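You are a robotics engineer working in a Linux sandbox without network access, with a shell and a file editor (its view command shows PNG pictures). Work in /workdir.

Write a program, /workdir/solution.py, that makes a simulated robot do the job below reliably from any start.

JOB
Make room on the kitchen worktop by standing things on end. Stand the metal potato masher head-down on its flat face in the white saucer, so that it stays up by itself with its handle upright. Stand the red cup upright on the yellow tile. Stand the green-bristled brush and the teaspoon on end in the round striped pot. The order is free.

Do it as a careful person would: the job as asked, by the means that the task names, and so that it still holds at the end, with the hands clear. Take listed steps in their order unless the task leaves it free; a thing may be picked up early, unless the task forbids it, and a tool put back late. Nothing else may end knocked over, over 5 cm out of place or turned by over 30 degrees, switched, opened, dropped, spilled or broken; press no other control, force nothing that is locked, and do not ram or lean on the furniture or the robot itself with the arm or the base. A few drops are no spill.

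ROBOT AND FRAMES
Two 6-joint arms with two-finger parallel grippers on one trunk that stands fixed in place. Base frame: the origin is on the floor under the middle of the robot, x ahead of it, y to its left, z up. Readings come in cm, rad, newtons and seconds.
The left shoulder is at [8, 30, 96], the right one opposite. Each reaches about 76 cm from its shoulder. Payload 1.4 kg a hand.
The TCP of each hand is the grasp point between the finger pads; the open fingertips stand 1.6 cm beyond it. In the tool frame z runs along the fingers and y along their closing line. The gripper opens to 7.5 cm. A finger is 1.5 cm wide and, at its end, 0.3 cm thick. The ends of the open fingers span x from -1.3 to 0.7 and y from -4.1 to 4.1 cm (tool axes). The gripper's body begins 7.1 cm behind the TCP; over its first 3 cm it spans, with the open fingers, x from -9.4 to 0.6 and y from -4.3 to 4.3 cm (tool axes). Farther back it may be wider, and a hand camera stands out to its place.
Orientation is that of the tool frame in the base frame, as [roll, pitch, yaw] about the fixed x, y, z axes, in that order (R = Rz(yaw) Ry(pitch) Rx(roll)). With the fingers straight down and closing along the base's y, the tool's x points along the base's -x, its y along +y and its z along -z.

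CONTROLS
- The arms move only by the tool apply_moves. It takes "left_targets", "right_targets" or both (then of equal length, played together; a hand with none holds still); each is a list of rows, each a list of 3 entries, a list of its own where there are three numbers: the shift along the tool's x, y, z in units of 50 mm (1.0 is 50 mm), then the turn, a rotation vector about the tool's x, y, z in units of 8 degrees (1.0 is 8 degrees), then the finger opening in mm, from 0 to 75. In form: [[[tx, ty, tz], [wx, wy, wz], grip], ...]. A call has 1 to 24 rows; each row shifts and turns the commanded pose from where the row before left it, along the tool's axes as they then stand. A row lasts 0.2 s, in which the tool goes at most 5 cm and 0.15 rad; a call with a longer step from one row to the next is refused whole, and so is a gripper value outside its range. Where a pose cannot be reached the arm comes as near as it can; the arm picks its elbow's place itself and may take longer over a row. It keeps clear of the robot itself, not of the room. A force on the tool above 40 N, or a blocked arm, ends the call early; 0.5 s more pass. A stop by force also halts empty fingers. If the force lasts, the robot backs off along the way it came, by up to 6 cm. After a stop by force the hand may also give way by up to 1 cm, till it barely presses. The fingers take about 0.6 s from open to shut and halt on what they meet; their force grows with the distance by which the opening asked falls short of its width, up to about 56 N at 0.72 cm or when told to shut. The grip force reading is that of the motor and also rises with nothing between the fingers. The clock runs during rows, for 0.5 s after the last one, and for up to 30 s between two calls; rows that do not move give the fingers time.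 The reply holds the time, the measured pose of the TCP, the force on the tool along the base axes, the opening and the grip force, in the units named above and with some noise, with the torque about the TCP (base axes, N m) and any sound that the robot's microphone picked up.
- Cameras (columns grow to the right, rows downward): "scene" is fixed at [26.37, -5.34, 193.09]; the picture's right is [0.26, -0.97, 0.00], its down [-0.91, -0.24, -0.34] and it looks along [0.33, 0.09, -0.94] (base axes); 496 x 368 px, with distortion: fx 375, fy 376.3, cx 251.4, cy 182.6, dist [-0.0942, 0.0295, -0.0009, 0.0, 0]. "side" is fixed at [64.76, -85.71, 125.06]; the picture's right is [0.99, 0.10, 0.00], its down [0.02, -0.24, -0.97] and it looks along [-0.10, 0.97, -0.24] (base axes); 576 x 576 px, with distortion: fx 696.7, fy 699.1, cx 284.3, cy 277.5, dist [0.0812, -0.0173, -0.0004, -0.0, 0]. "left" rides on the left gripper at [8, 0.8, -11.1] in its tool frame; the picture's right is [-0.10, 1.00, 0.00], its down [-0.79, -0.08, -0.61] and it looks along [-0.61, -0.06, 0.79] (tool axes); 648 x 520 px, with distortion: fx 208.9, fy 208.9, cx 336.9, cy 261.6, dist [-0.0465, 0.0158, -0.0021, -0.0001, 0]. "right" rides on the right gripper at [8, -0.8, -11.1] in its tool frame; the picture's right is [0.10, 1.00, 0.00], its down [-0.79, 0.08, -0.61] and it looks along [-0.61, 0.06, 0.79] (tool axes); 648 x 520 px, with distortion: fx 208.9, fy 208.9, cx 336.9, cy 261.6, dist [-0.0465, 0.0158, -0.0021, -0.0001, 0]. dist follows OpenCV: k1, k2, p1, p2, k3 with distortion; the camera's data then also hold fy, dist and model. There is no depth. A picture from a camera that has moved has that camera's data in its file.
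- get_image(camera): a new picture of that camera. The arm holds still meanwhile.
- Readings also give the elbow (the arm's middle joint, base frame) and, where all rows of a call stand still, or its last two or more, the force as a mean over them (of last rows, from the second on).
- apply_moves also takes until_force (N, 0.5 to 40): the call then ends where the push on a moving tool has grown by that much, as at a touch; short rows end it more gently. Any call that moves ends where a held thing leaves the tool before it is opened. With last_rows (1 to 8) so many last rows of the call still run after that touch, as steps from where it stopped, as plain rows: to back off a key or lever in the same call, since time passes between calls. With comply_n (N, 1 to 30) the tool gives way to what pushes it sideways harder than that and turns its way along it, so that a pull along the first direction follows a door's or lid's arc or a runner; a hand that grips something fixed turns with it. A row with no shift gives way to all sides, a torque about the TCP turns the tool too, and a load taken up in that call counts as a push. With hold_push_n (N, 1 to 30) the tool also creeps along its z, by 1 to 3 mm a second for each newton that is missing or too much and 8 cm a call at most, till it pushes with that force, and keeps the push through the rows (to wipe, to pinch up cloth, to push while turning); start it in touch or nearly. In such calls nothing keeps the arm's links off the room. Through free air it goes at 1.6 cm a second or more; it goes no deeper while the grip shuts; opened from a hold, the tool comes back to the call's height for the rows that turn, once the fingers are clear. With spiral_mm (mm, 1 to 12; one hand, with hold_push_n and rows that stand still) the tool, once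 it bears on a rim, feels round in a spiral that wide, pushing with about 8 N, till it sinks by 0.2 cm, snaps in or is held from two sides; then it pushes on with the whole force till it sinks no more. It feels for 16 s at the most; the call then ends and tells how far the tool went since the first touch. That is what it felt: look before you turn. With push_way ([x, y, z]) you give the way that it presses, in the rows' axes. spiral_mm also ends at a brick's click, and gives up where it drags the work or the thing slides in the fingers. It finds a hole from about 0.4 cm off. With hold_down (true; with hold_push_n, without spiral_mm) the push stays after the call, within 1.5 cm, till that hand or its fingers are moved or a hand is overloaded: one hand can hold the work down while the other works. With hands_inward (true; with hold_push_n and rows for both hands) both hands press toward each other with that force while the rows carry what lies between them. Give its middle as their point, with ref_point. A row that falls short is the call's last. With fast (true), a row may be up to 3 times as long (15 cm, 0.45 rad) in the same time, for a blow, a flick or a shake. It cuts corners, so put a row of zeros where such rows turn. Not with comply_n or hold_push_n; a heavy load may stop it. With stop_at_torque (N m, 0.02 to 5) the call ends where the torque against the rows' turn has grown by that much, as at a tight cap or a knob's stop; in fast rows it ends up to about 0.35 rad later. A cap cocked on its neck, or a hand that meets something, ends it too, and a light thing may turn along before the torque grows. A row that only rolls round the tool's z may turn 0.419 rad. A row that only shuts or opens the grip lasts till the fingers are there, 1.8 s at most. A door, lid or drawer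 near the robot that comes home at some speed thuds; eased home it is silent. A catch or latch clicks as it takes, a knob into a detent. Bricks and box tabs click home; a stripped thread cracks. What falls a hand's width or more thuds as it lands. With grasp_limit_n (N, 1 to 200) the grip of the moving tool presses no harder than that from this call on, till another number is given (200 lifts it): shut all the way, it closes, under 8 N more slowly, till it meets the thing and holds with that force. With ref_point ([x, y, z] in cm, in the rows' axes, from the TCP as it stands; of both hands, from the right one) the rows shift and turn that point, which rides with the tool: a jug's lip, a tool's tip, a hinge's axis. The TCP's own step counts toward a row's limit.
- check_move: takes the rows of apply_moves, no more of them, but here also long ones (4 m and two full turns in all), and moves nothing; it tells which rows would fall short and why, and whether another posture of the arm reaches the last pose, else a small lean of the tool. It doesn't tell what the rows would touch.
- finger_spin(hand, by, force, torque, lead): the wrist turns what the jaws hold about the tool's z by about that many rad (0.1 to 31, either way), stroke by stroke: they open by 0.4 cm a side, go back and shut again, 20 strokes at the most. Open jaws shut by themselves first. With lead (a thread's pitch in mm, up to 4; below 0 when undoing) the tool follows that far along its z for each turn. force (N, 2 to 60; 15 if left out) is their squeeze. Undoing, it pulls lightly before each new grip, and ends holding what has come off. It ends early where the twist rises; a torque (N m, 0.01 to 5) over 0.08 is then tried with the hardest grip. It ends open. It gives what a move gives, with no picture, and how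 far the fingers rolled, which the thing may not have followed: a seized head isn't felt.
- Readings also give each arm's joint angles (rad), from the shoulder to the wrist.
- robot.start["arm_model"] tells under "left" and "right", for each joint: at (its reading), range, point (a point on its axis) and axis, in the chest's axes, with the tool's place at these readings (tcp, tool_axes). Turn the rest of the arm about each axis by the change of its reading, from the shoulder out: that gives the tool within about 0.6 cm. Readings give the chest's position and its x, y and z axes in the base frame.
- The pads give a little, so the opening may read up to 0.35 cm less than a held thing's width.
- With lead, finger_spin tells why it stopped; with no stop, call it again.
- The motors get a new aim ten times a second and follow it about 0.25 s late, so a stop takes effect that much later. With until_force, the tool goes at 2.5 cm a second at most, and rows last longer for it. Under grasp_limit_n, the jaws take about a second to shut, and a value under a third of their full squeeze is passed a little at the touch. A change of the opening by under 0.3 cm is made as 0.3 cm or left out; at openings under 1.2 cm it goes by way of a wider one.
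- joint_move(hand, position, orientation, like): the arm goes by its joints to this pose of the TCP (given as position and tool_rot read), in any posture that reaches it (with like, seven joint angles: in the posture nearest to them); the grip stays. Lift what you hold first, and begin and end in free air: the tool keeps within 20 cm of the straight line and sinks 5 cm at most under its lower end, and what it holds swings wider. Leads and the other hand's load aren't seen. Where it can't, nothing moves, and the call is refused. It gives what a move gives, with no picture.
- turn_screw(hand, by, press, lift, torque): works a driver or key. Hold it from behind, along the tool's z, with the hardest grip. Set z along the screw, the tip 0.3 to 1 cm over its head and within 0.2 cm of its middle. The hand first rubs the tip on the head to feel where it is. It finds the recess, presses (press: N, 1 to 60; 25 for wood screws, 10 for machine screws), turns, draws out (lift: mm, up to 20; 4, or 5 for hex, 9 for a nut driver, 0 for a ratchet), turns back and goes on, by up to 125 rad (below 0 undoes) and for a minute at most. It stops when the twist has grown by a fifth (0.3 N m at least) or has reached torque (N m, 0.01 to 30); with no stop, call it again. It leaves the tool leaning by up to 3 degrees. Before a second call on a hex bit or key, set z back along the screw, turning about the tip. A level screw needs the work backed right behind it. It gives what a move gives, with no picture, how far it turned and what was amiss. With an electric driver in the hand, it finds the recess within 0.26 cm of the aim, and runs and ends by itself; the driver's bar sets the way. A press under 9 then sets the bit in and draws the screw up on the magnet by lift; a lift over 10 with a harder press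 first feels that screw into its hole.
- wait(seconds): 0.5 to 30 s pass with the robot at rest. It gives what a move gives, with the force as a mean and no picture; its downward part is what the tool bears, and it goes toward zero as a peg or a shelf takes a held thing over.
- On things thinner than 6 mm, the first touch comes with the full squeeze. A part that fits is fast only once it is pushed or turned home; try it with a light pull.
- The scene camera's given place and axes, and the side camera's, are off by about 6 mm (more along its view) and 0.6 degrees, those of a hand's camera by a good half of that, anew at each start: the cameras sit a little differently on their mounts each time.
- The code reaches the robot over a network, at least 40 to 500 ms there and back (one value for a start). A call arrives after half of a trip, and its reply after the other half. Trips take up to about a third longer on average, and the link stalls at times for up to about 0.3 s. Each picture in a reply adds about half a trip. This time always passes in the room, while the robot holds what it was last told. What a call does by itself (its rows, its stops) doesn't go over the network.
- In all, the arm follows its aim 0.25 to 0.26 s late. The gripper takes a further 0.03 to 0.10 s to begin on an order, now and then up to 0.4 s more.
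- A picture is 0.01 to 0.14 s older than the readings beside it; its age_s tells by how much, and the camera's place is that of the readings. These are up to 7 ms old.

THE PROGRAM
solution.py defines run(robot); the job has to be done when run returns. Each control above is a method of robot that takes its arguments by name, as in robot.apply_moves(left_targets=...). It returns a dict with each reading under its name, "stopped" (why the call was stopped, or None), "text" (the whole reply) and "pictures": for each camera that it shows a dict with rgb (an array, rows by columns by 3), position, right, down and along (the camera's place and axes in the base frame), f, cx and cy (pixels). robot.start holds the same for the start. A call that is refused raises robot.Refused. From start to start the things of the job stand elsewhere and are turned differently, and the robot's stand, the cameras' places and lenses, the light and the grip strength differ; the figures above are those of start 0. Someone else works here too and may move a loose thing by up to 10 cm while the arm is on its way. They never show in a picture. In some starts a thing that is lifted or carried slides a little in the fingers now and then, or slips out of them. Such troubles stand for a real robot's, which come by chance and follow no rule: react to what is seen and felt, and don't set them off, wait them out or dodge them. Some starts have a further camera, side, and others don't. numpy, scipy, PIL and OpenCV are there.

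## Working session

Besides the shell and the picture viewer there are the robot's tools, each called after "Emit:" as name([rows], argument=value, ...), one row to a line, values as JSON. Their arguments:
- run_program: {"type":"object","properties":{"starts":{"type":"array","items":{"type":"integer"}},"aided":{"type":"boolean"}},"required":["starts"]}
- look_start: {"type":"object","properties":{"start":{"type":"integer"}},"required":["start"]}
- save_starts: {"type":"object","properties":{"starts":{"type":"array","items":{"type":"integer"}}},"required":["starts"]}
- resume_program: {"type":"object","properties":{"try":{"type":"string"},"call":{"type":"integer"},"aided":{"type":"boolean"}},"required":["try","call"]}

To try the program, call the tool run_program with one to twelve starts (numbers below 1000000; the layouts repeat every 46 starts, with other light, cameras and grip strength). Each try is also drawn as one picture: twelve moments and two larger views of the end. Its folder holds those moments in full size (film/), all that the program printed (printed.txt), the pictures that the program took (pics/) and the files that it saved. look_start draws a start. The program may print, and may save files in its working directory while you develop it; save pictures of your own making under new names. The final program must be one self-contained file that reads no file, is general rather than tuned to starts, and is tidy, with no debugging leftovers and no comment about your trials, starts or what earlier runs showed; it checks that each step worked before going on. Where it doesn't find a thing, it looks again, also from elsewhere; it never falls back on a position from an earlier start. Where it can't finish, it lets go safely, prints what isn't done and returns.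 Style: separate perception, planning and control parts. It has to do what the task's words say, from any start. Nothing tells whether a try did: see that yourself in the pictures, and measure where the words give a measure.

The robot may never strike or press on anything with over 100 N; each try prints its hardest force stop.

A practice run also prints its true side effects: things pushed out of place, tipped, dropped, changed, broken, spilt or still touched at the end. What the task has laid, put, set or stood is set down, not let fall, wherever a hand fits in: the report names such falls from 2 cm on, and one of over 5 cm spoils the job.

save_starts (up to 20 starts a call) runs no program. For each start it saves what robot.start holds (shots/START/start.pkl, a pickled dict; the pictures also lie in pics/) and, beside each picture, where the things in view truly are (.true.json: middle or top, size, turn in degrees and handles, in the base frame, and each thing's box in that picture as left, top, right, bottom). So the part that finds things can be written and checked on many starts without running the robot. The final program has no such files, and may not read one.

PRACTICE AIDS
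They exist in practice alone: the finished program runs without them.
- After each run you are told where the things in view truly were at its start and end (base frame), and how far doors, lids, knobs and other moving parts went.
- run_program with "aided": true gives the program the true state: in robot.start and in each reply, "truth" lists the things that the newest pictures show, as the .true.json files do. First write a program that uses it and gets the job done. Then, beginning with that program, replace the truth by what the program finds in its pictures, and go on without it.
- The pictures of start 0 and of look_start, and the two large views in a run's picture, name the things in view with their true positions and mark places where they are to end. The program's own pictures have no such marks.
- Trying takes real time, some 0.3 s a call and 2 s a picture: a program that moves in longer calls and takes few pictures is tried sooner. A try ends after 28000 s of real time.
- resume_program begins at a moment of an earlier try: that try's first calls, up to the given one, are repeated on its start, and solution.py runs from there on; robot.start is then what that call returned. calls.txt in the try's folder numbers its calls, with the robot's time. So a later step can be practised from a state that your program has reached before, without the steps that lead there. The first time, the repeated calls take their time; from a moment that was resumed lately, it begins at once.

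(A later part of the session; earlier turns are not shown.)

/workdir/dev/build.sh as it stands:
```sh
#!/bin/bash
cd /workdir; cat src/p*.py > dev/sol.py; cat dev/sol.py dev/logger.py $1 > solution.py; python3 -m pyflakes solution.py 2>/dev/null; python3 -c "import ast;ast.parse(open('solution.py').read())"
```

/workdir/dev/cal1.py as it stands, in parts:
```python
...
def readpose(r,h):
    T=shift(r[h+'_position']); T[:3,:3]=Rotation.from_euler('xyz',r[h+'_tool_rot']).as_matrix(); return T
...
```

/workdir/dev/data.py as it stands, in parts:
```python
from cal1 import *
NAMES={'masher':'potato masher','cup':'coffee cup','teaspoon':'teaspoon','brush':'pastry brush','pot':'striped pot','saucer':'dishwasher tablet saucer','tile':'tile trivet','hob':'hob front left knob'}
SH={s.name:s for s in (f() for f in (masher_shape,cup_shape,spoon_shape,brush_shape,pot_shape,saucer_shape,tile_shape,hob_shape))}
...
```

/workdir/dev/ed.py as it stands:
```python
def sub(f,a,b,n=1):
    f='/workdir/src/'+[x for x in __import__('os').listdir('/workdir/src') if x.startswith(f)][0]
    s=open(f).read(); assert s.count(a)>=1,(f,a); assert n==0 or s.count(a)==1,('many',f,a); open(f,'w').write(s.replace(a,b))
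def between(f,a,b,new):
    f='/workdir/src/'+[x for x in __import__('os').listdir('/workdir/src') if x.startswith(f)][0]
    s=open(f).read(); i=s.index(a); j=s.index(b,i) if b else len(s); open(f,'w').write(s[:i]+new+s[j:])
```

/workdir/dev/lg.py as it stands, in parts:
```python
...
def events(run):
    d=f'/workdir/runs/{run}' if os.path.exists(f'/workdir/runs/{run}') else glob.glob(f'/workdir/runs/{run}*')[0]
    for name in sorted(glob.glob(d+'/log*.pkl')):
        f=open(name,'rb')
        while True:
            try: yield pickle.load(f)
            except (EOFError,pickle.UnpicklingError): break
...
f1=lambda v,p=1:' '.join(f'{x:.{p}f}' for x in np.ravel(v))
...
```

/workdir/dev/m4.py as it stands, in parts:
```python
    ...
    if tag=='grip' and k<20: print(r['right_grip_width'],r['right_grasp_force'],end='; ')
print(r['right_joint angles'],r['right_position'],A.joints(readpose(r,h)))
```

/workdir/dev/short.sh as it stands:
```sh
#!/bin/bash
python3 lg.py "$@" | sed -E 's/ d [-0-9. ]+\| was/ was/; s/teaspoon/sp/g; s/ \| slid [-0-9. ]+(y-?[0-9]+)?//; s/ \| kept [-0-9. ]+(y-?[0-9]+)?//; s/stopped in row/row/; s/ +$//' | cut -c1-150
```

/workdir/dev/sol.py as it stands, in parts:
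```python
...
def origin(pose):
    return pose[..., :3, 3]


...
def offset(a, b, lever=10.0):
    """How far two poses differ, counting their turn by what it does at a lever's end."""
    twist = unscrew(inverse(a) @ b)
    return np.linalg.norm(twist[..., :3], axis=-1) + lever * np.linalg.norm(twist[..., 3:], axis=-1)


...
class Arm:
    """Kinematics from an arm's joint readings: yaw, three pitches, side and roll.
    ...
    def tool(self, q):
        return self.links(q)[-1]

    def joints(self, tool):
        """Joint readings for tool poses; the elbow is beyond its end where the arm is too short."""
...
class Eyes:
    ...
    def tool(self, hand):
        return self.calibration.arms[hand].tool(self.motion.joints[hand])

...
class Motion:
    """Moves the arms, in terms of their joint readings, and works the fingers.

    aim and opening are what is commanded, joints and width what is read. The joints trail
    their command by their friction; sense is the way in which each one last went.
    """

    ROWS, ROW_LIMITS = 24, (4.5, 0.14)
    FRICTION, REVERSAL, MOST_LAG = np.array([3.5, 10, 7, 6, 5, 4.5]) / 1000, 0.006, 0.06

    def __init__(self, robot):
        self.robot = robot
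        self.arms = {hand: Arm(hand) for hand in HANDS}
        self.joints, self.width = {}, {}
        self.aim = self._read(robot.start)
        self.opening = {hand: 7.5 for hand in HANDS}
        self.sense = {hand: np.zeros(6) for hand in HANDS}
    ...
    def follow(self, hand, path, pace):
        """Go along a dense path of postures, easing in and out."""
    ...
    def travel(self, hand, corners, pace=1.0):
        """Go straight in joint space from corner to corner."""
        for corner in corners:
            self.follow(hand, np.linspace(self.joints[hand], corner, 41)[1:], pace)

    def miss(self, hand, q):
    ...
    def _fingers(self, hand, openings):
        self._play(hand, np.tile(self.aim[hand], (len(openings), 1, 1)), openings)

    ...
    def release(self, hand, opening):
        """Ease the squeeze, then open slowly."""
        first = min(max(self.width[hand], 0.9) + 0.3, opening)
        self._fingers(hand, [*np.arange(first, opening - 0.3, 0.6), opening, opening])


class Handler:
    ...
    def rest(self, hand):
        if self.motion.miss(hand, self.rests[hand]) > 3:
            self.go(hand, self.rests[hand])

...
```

```bash
cd /workdir; cat src/p5*.py; cat dev/sv.py
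```

```text
# ======================================================================
# Perception: fitting shapes to pictures
# ======================================================================

class Sight:
    """The evidence that one view gives for poses of a shape.

    The poses are given in a frame; screens are balls that hide what lies behind them.
    Edges that also show in a backdrop, a view from the same place, do not count.
    """

    GRAZING = 0.25

    def __init__(self, view, shape, frame=np.eye(4), screens=(), lying=True, backdrop=None):
        self.view, self.shape = view, shape
        self.tones = view.tones() if backdrop is None else view.tones() - backdrop.tones()
        self.frame = inverse(view.pose) @ frame
        self.screens = [(apply(inverse(view.pose), centre).astype(np.float32), radius)
                        for centre, radius in screens]
        self.spots = [group for group in shape.spots if lying or group[0] != "wood"]

    def _open(self, points):
        """Whether the screens leave points in the camera's frame in sight."""
        return np.all([in_sight(points, *screen) for screen in self.screens], 0)

    def worth(self, pose):
        """The share of the outline that is seen, times the pixels to a centimetre."""
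        distance = np.linalg.norm(apply(self.frame @ pose, self.shape.middle))
        return np.isfinite(self.edges(pose[None], 1.2)).mean() * self.view.focal[0] / distance

    def edges(self, poses, reach):
        """For each edge probe, by how much the contrast across it exceeds that along it.

        Pixels as far as reach to either side are compared. Unseen probes give nan.
        """
        local = (self.frame @ poses).astype(np.float32)
        points, tangents, wide, thick, normals = self.shape.edges.transpose(1, 0, 2)
        rays = points - origin(inverse(local))[:, None]
        out = np.cross(tangents, rays)
        distance = np.sqrt(np.einsum("...i,...i", out, out)) + 1e-6
        extent = np.hypot(*(np.einsum("nmi,mi->nm", out, axis) for axis in (wide, thick))) / distance
        extent /= np.sqrt(np.maximum(1 - (extent / distance) ** 2, 0.2))
        least = (local[:, 2, :3] @ points.T + local[:, 2, 3:]) * (reach / self.view.focal[0])
        extent = np.where(extent > 0, np.maximum(extent, least), 0)
        outline = points + out * (extent / distance)[..., None]
        seen = apply(local, outline)
        uv = self.view.pixels(seen)
        along = reach * unit(self.view.pixels(apply(local, outline + 0.2 * tangents)) - uv)
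        contrasts = []
        for step in (along[..., ::-1] * np.float32([1, -1]), along):
            change = sample(self.tones, uv + step) - sample(self.tones, uv - step)
            contrasts.append(1 / (1 + 4 * np.sqrt(change ** 2 @ np.float32([1, 4, 3]))))
        front = np.einsum("nmi,mi->nm", rays, normals) <= 0
        return np.where(front & self._open(seen), contrasts[1] - contrasts[0], np.nan)

    def colours(self, poses):
        """How many colour probes are seen, and how well all the colours agree, from 0 to 1."""
        local = (self.frame @ poses).astype(np.float32)
        camera = origin(inverse(local))
        count, groups, agreement = (np.zeros(len(poses)) for _ in range(3))
        for colour, points, normals in self.spots:
            seen = apply(local, points)
            fit = self.view.colour(colour, self.view.pixels(seen))
            grazing = self.GRAZING * np.outer(*(np.linalg.norm(v, axis=1) for v in (camera, normals)))
            valid = camera @ normals.T - np.sum(points * normals, 1) >= grazing
            valid &= self._open(seen) & np.isfinite(fit)
            number = valid.sum(1)
            mean = np.where(valid, fit, 0).sum(1) / np.maximum(number, 1)
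            agreement += np.log(0.05 + 0.95 * mean) * (number > 0)
            groups += number > 0
            count += number
        return count * (groups / max(len(self.spots), 1)), np.exp(agreement / np.maximum(groups, 1))


class Fit:
    """Searches for the pose with which a shape best explains some sights."""

    CHANCE_COLOUR, CHANCE_EDGE, NO_COLOUR, KEPT = 0.4, 0.1, 0.7, 12

    def __init__(self, sights):
        self.sights = sights
        self.random = np.random.default_rng(0)

    def focused(self, pose, count):
        """A fit with those sights that show a pose best."""
        worths = np.array([sight.worth(pose) for sight in self.sights])
        return Fit([self.sights[n] for n in np.argsort(-worths)[:count] if worths[n] > 1])

    def score(self, poses, reach=None):
        """Evidence beyond chance, summed over the probes; without reach, of colours alone."""
        flat = poses.reshape(-1, 4, 4)
        total = np.zeros(len(flat))
        for sight, some in itertools.product(self.sights, batches(len(flat), 3000)):
            count, agreement = sight.colours(flat[some])
            total[some] += count * (agreement - self.CHANCE_COLOUR)
            if reach:
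                total[some] += np.nansum(sight.edges(flat[some], reach) - self.CHANCE_EDGE, 1)
        return total.reshape(poses.shape[:-2])

    def quality(self, pose):
        """How many whole outlines the sights add up to, and how well they support a pose."""
        if not self.sights:
            return 0, 0
        edges = np.array([sight.edges(pose[None], 1.2)[0] for sight in self.sights])
        count, agreement = np.array([sight.colours(pose[None]) for sight in self.sights])[..., 0].T
        seen = np.isfinite(edges).sum()
        colours = count @ agreement / count.sum() if count.any() else self.NO_COLOUR
        return seen / edges.shape[1], colours * np.nansum(edges) / max(seen, 1)

    def refine(self, pivot, tail, spread, reaches=(2, 1.5, 1.2, 1.2, 1.2), tries=48):
        """The best pose of the form pivot @ screw(twist) @ tail.

        A cross-entropy search for twists of about the given spread, one round for each reach.
        """
        best = np.zeros(6)
        steps = self.random.normal(size=(2 * tries, 6))
        for reach in reaches:
            steps[0] = 0
            twists = best + steps
            scores = self.score(pivot @ screw(twists * spread) @ tail, reach)
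            scores -= 0.1 * np.sum(twists ** 2 * (spread > 0), -1)
            kept = twists[np.argsort(-scores)[:self.KEPT]]
            best = kept[0]
            steps = self.random.normal(size=(tries, self.KEPT)) @ (kept - best)
            steps *= self.random.uniform(0.3, 1.2, (tries, 1)) / np.sqrt(self.KEPT)
        return pivot @ screw(best * spread) @ tail

    def best_near(self, poses, spread, seeds=6):
        """The best pose near any of many guesses that lie close together."""
        found = np.array([self.refine(np.eye(4), poses[n], spread, (2, 1.5, 1.2, 1.2), 64)
                          for n in np.argsort(-self.score(poses, 2))[:seeds]])
        return found[self.score(found, 1.2).argmax()]

    def search(self, pivots, tails, spread, seeds=5):
        """The best pose near any of many guesses, each a pivot with its tail."""
        poses = pivots @ tails
        chosen, scores = np.arange(len(poses)), 0
        for n, sight in enumerate(self.sights, 1):
            scores = scores + Fit([sight]).score(poses[chosen])
            order = np.argsort(-scores)[:max(len(poses) // (4 * n), 500)]
            chosen, scores = chosen[order], scores[order]
        chosen = chosen[:500]
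        scores = self.score(poses[chosen], 3)
        marks = apply(poses[chosen], self.sights[0].shape.edges[::12, 0])
        found = []
        while len(found) < seeds and np.isfinite(scores).any():
            n = chosen[scores.argmax()]
            scores[np.linalg.norm(marks - marks[scores.argmax()], axis=-1).max(1) < 2.5] = -np.inf
            pose = self.focused(poses[n], 3).refine(pivots[n], tails[n], spread, (3, 2.5, 2, 1.5))
            found.append((self.score(pose, 1.5), pose, tails[n]))
        _, pose, tail = max(found, key=lambda entry: entry[0])
        return self.focused(pose, 5).refine(pose @ inverse(tail), tail, spread / 3)


class Mosaic:
    """A view from above, merged from pictures, of what stands out from the wood around it.

    It finds a flat, shiny thing, which has no colour of its own.
    """

    CELL, REACH, HEIGHT = 0.25, 36, 0.8

    def __init__(self, views, low, high, blocks):
        x, y = np.meshgrid(*map(np.arange, low, high, [self.CELL] * 2), indexing="ij")
        self.places = np.stack([x, y, np.full(x.shape, WORKTOP + self.HEIGHT)], -1)
        total, weights = 0, 0.2
        for view in views:
            uv = view.project(self.places)
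            flat = cv2.remap(view.rgb, uv, None, cv2.INTER_LINEAR, borderMode=cv2.BORDER_REPLICATE)
            odd = np.linalg.norm(np.log((flat + 20.0) / (cv2.medianBlur(flat, 25) + 20.0)), axis=2)
            ahead = [apply(inverse(view.pose), block) for block in blocks]
            covered = view.hidden | view.shadow(block for block in ahead if block[:, 2].min() > 1)
            rays = origin(view.pose) - self.places
            sharpness = view.focal[0] * rays[..., 2] / np.sum(rays ** 2, -1)
            weight = cv2.remap(np.uint8(~covered), uv, None, cv2.INTER_NEAREST)
            weight = weight * np.minimum(sharpness / 3, 1) ** 2
            total, weights = total + weight * np.clip(odd / 0.3 - 0.3, 0, 1), weights + weight
        self.image = np.float32(total / weights)

    def _template(self, shape):
        """Weights that count for the shape's outline from above, and against a band around it."""
        steps = np.arange(-self.REACH, self.REACH + 1) * self.CELL
        points = np.stack(grid(steps, steps, np.arange(0.2, 1.2, 0.3)), 1)
        gaps = shape.distance(points).reshape(len(steps), len(steps), -1).min(-1)
        inside, band = gaps < 0.1, (gaps > 0.7) & (gaps < 1.8)
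        return np.float32(inside / inside.sum() - 1.5 * band / band.sum())

    def matches(self, shape, count):
        """The level poses at which a shape fits best, and how well, up to 1."""
        template = self._template(shape)
        angles = np.arange(0, 360, 6.0)
        scores = np.array([cv2.filter2D(self.image, -1, cv2.warpAffine(
            template, cv2.getRotationMatrix2D((self.REACH, self.REACH), angle, 1), template.shape),
            borderType=cv2.BORDER_CONSTANT) for angle in angles])
        best = scores.max(0)
        peaks = np.argwhere(best == ndimage.maximum_filter(best, 9))
        rows, columns = peaks[np.argsort(-best[tuple(peaks.T)])[:count]].T
        headings = angles[scores[:, rows, columns].argmax(0)] * DEG
        return (shift(self.places[rows, columns] - self.HEIGHT * UP) @ turn("z", headings),
                best[rows, columns])


"""sv.py run thing pic numbers: crops around the true pose"""
from lg import *
run,name=sys.argv[1:3]; want=[int(x) for x in sys.argv[3:]]; n=-1; T={}; ims=[]
for kind,cpu,a in events(run):
    if kind=='picture':
        n+=1
        for e in a[2] or []:
            if 'centre' in e: T[e['name']]=e
        if n in want:
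            v=mkview(a[0],a[1]); e=T[NAMES[name]]; P=tpose(name,e); sh=SH[name]
            uv=v.project(apply(P,sh.hull)); lo,hi=uv.min(0),uv.max(0); s=330/max((hi-lo).max()*1.5,20); m=(lo+hi)/2
            im=cv2.warpAffine(v.rgb,np.array([[s,0,165-s*m[0]],[0,s,165-s*m[1]]],float),(330,330),flags=cv2.INTER_CUBIC)
            if a[0] in HANDS: im=np.ascontiguousarray(im[::-1,::-1])
            cv2.putText(im,f'{n} {a[0]} tilt {e.get("tilt",0)}',(4,16),0,.5,(0,255,255)); ims.append(np.vstack([im,draw(v,sh,P,330,1.5)]))
print(e); cv2.imwrite('../view/a.png',np.hstack(ims)[...,::-1])
```

```bash
cd /workdir/dev; export OMP_NUM_THREADS=1 OPENBLAS_NUM_THREADS=1; bash short.sh 019_start311 mp 150 173; python3 - <<'EOF'
from lg import *
for kind,cpu,a in events('019_start311'):
    if kind=='move' and 159<a[3]['time']<176:
        r=a[3]; print(round(r['time']),r['right_joint angles'], f1(Arm('right').joints(a[1]),3), r['text'][:200].replace('\n',' | ') if r['time']>171 else '')
    if kind=='picture' and a[2]:
        for e in a[2]:
            if e['name']=='coffee cup' and e['centre'][0]>50 and e['centre'][0]<64: print(a[0],e)
EOF
python3 sv.py 019_start311 cup 29 30 31 32
```

```text
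151 #83 r 33.4 -24.0 99.6 lag 0.2 -0.0 -0.2 0.2 0.4 -0.4 g75/7.51 F-1 1 3
151 pic27 right
151 pic28 scene
153 #86 r 37.1 -25.8 96.2 lag 0.1 0.0 -0.5 0.2 0.3 -0.3 g75/7.51 F-1 1 2
155 #87 r 37.1 -25.7 96.5 lag 0.0 0.1 0.2 -0.4 -0.7 0.5 g75/7.51 F2 1 1
155 pic29 right
157 #89 r 38.8 -26.4 94.8 lag 0.1 -0.1 -0.3 -0.0 0.0 -0.1 g75/7.51 F-1 1 1
160 #90 r 38.9 -26.4 94.7 lag -0.0 -0.0 -0.2 0.0 0.3 -0.3 g0/6.23 F-2 -1 0
160 GRIPPED cup w6.23 err 0.6 -0.1 -0.3 y-1
162 #91 r 38.2 -26.4 97.2 lag 0.6 -0.0 1.3 -0.6 -2.1 1.5 g0/6.23 F1 -0 -4
164 #92 r 39.0 -26.4 98.0 lag 0.7 -0.0 1.0 -0.4 -1.9 1.5 g0/6.32 F-1 0 -2
168 #93 r 63.5 -13.5 98.4 lag 0.6 0.1 0.7 0.2 -1.5 -0.1 g0/6.29 F-9 -3 -4
168 pic30 right ee cup->63.5 -14.7 95.4 y-28
168 pic31 scene
170 #96 r 63.7 -13.3 98.7 lag 0.5 0.2 0.8 -0.2 -1.8 -0.4 g0/6.29 F-3 -2 -2
172 #97 r 65.7 -12.7 98.2 lag -1.3 -0.5 -3.4 -0.5 5.9 0.2 g0/6.29 F5 2 6
172 RELEASE cup at 66.2 -12.5 94.5
173 #98 r 65.8 -12.7 98.3 lag -1.4 -0.5 -3.6 -0.5 6.2 0.3 g75/6.58 F2 2 1
173 SETBACK ('the right arm was stopped: a pose is out of reach',)
160 [0.346, -0.297, 0.0, 2.386, 0.257, 2.145, 0.534] 0.345 -0.293 2.388 0.257 0.571 0.530 
162 [0.349, -0.33, 0.0, 2.293, 0.412, 2.135, 0.531] 0.345 -0.343 2.272 0.401 0.571 0.530 
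164 [0.346, -0.328, 0.0, 2.279, 0.386, 2.152, 0.534] 0.343 -0.331 2.265 0.363 0.589 0.536 
168 [0.284, 0.625, 0.0, 1.171, 0.398, 1.545, -0.049] 0.284 0.630 1.153 0.384 -0.026 -0.051 
right {'name': 'coffee cup', 'centre': [63.5, -14.7, 95.4], 'size': [10.3, 6.4, 6.0], 'yaw': -28.0, 'tilt': 8, 'foot_top_z': [91.6, 99.3], 'handles': [[67.4, -16.7, 95.3]]}
scene {'name': 'coffee cup', 'centre': [63.5, -14.7, 95.4], 'size': [10.3, 6.4, 6.0], 'yaw': -28.0, 'tilt': 8, 'foot_top_z': [91.6, 99.3], 'handles': [[67.4, -16.7, 95.3]]}
170 [0.288, 0.634, 0.0, 1.148, 0.408, 1.55, -0.049] 0.288 0.635 1.136 0.391 -0.024 -0.053 
172 [0.288, 0.625, 0.0, 1.276, 0.154, 1.543, -0.058] 0.285 0.644 1.305 0.208 -0.032 -0.057 time: 171.5 | left_position: [30.05, 47.14, 112.99] | left_tool_rot: [-3.134, 0.796, -2.529] | left_force: [1.2, 0.3, -0.1] | left_wrist_torque: [0.01, -0.02, 0.0] | left_grip_width: 7.51 | left_grasp_force: 0.1 | 
173 [0.288, 0.625, 0.0, 1.276, 0.15, 1.545, -0.058] 0.285 0.644 1.305 0.208 -0.032 -0.057 time: 173.0 | left_position: [30.05, 47.14, 113.0] | left_tool_rot: [-3.134, 0.796, -2.529] | left_force: [0.8, 0.3, -0.3] | left_mean force: [1.16, 0.19, -0.2] | left_wrist_torque: [0.01, -0.02, 0.03] | left_gri
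175 [0.281, 0.077, 0.0, 2.007, -0.017, 1.541, -0.056] 0.281 0.086 1.853 0.103 -0.033 -0.061 time: 174.9 | left_position: [30.05, 47.14, 113.0] | left_tool_rot: [-3.134, 0.796, -2.529] | left_force: [0.5, 0.2, -0.1] | left_wrist_torque: [0.03, 0.0, 0.01] | left_grip_width: 7.51 | left_grasp_force: 0.1 | le
{'name': 'kettle lid', 'centre': [12.2, -85.2, 112.5], 'handles': [[11.5, -86.7, 114.8]], 'moves': 'turns', 'axis': [-0.87, 0.5, 0.0], 'pivot': [15.2, -80.2, 112.5], 'now': -0.0, 'shut_open': [0.0, 82.0]}
```

View /workdir/view/a.png

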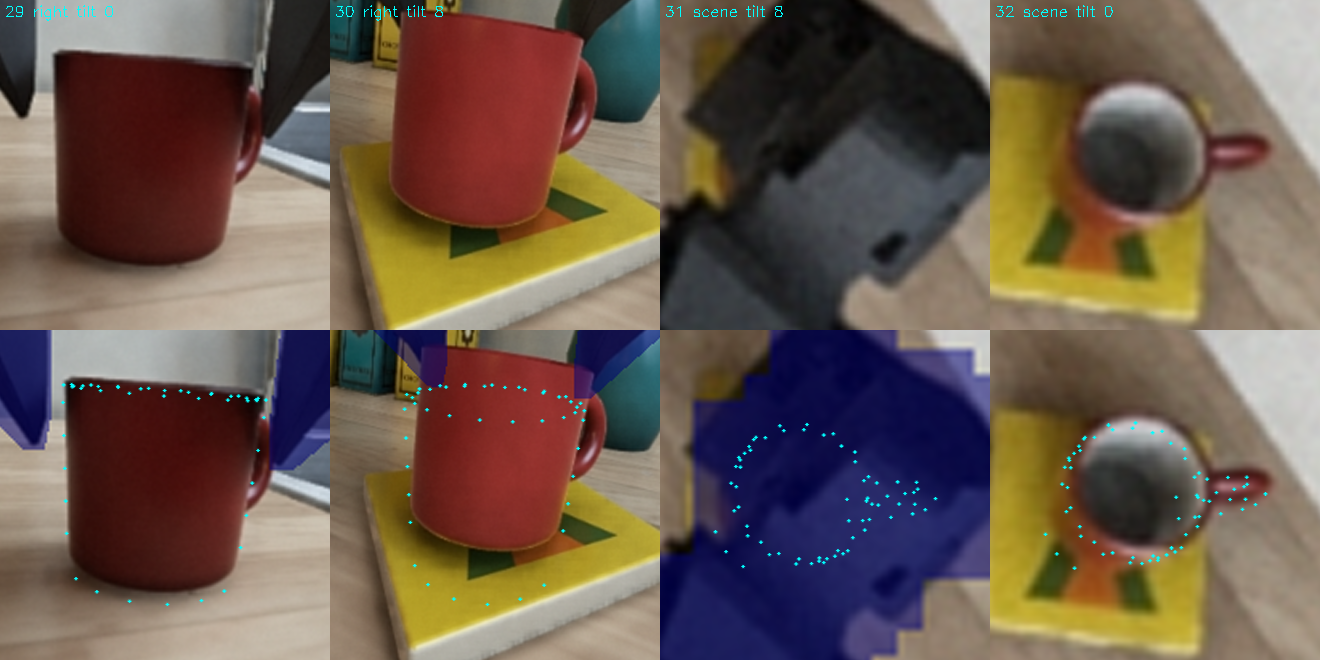

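```bash
cd /workdir/dev; export OMP_NUM_THREADS=1 OPENBLAS_NUM_THREADS=1; python3 - <<'EOF'
from lg import *
import collections
for run in sorted(os.listdir('../runs')):
    if run<'009': continue
    prev=None;show=0
    try:
      for kind,cpu,a in events(run):
        if kind=='move':
            r=a[3]; lines=[l for l in r['text'].split('\n') if not any(l.startswith(k) for k in ('time:','left_','right_','chest'))]
            P=readpose(r,a[0])
            if show and a[0]==hand: show-=1; print('      next lag',f1(origin(a[1])-origin(P)))
            if any('reach' in l for l in lines):
                print(run,round(r['time']),a[0],r['stopped'],'|',' '.join(lines)[:330],'| lag',f1(origin(a[1])-origin(P))); show=1; hand=a[0]
    except Exception as e: print(run,'ERR',repr(e)[:60])
EOF
```

```text
009_start6 263 right stopped in row 3 (right hand): the arm was blocked; the commanded pose is now the measured one | right hand out of reach, approached as far as the arm can: row 2 (row 2: joint 3 at its end (1 is at the shoulder); short by 0.7 cm and 0.017 rad) right joints allow a turn about the tool's z of: [0.524, -0.524] stops so far: 1 stopped in row 3 (right hand): the arm was blocked; the commanded pose is now the measured one | lag -5.9 -0.7 -22.1
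      next lag -4.5 -12.0 -2.2
016_start288 6 right None | right hand out of reach, approached as far as the arm can: row 3 (row 3: joint 4 at its end (1 is at the shoulder); short by 1.1 cm and 0.0 rad) right joints allow a turn about the tool's z of: [2.094, -1.222] | lag 1.9 9.8 0.1
      next lag 2.0 9.6 0.3
016_start288 71 right None | right hand out of reach, approached as far as the arm can: row 3 (row 3: joint 4 at its end (1 is at the shoulder); short by 1.0 cm and 0.0 rad) right joints allow a turn about the tool's z of: [0.873, -0.175] | lag -7.5 4.6 3.3
      next lag 2.1 36.0 17.3
016_start288 72 right None | right hand out of reach, approached as far as the arm can: row 2 (row 2: joint 4 at its end (1 is at the shoulder); short by 2.7 cm and 0.07 rad) right joints allow a turn about the tool's z of: [0.873, -0.175] | lag 2.1 36.0 17.3
      next lag 5.5 -10.3 8.1
016_start288 75 right None | right hand out of reach, approached as far as the arm can: row 9 (row 9: joint 6 at its end (1 is at the shoulder); short by 2.7 cm and 0.14 rad) right joints allow a turn about the tool's z of: [0.0, -4.363] | lag 5.5 -10.3 8.1
      next lag 0.3 1.2 15.2
016_start288 77 right None | right hand out of reach, approached as far as the arm can: row 1 (row 1: joint 6 at its end (1 is at the shoulder); short by 0.7 cm and 0.052 rad) right joints allow a turn about the tool's z of: [0.0, -4.363] | lag 0.3 1.2 15.2
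      next lag 3.2 13.0 6.7
016_start288 78 right stopped in row 4 (right hand): the force on the tool passed its limit at 40 N (the readings are from after the stop); the commanded pose is now the measured one | right hand out of reach, approached as far as the arm can: row 4 (row 4: joint 6 at its end (1 is at the shoulder); short by 4.4 cm and 0.052 rad) right joints allow a turn about the tool's z of: [0.0, -4.363] stops so far: 1, the hardest at 40 N stopped in row 4 (right hand): the force on the tool passed its limit at 40 N (the  | lag 3.2 13.0 6.7
      next lag -0.1 -0.2 0.6
019_start311 173 right None | right hand out of reach, approached as far as the arm can: row 1 (row 1: the arm can't take that pose from this posture; short by 0.0 cm and 0.105 rad) right joints allow a turn about the tool's z of: [2.094, -1.92] | lag -1.4 -0.5 -3.6
      next lag 1.3 0.4 4.0
```

```bash
cd /workdir/dev; export OMP_NUM_THREADS=1 OPENBLAS_NUM_THREADS=1; python3 - <<'EOF'
from lg import *
# lag (offset) after long empty-handed moves
L=[]
for run in sorted(os.listdir('../runs')):
    if run<'018' or run=='019_start311': continue
    prev={}
    for kind,cpu,a in events(run):
        if kind=='move':
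            h=a[0];P=readpose(a[3],h)
            if h in prev and a[2]==75 and offset(prev[h],P)>9: L.append(offset(P,a[1]))
            prev[h]=P
print(len(L),np.percentile(L,[50,90,99,100]).round(2),np.sort(L)[-10:].round(2))
EOF
```

```text
563 [0.47 0.8  1.11 1.32] [1.05 1.06 1.1  1.1  1.12 1.14 1.15 1.19 1.25 1.32]
```

```bash
cd /workdir/dev; export OMP_NUM_THREADS=1 OPENBLAS_NUM_THREADS=1; python3 - <<'EOF'
from ed import *
sub('p8','''    ROWS, ROW_LIMITS = 24, (4.5, 0.14)
''','''    ROWS, ROW_LIMITS, ADRIFT = 24, (4.5, 0.14), 2.0
''')
sub('p8','''        """Go straight in joint space from corner to corner."""
        for corner in corners:
            self.follow(hand, np.linspace(self.joints[hand], corner, 41)[1:], pace)
''','''        """Go through free air, straight in joint space from corner to corner.

        An empty hand follows closely there, so one that ends far off shows what is truly commanded.
        """
        for corner in corners:
            self.follow(hand, np.linspace(self.joints[hand], corner, 41)[1:], pace)
            read = self.arms[hand].tool(self.joints[hand])
            if self.opening[hand] and offset(read, self.aim[hand]) > self.ADRIFT:
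                self.aim[hand] = read
''')
sub('p8','''        """Ease the squeeze, then open slowly."""
        first = min(max(self.width[hand], 0.9) + 0.3, opening)
        self._fingers(hand, [*np.arange(first, opening - 0.3, 0.6), opening, opening])
''','''        """Ease the squeeze, then open slowly. After a stop on the way, open the rest."""
        first = min(max(self.width[hand], 0.9) + 0.3, opening)
        try:
            self._fingers(hand, [*np.arange(first, opening - 0.3, 0.6), opening, opening])
        except Setback:
            self._fingers(hand, [opening] * 3)
''')
EOF
bash build.sh; python3 fake.py "(1,44)"
```

```text
1 OK move 313s calls 133 pics 60 cpu 10 gap -0.1l@199  mas:l1.7 cup:l9.3 tea:l7.1 bru:l4.8
44 OK move 313s calls 130 pics 70 cpu 10 gap 0.6l@217  mas:l1.7 cup:r6.2 tea:l3.6 bru:l7.4> bru:l2.6
MB 213
```

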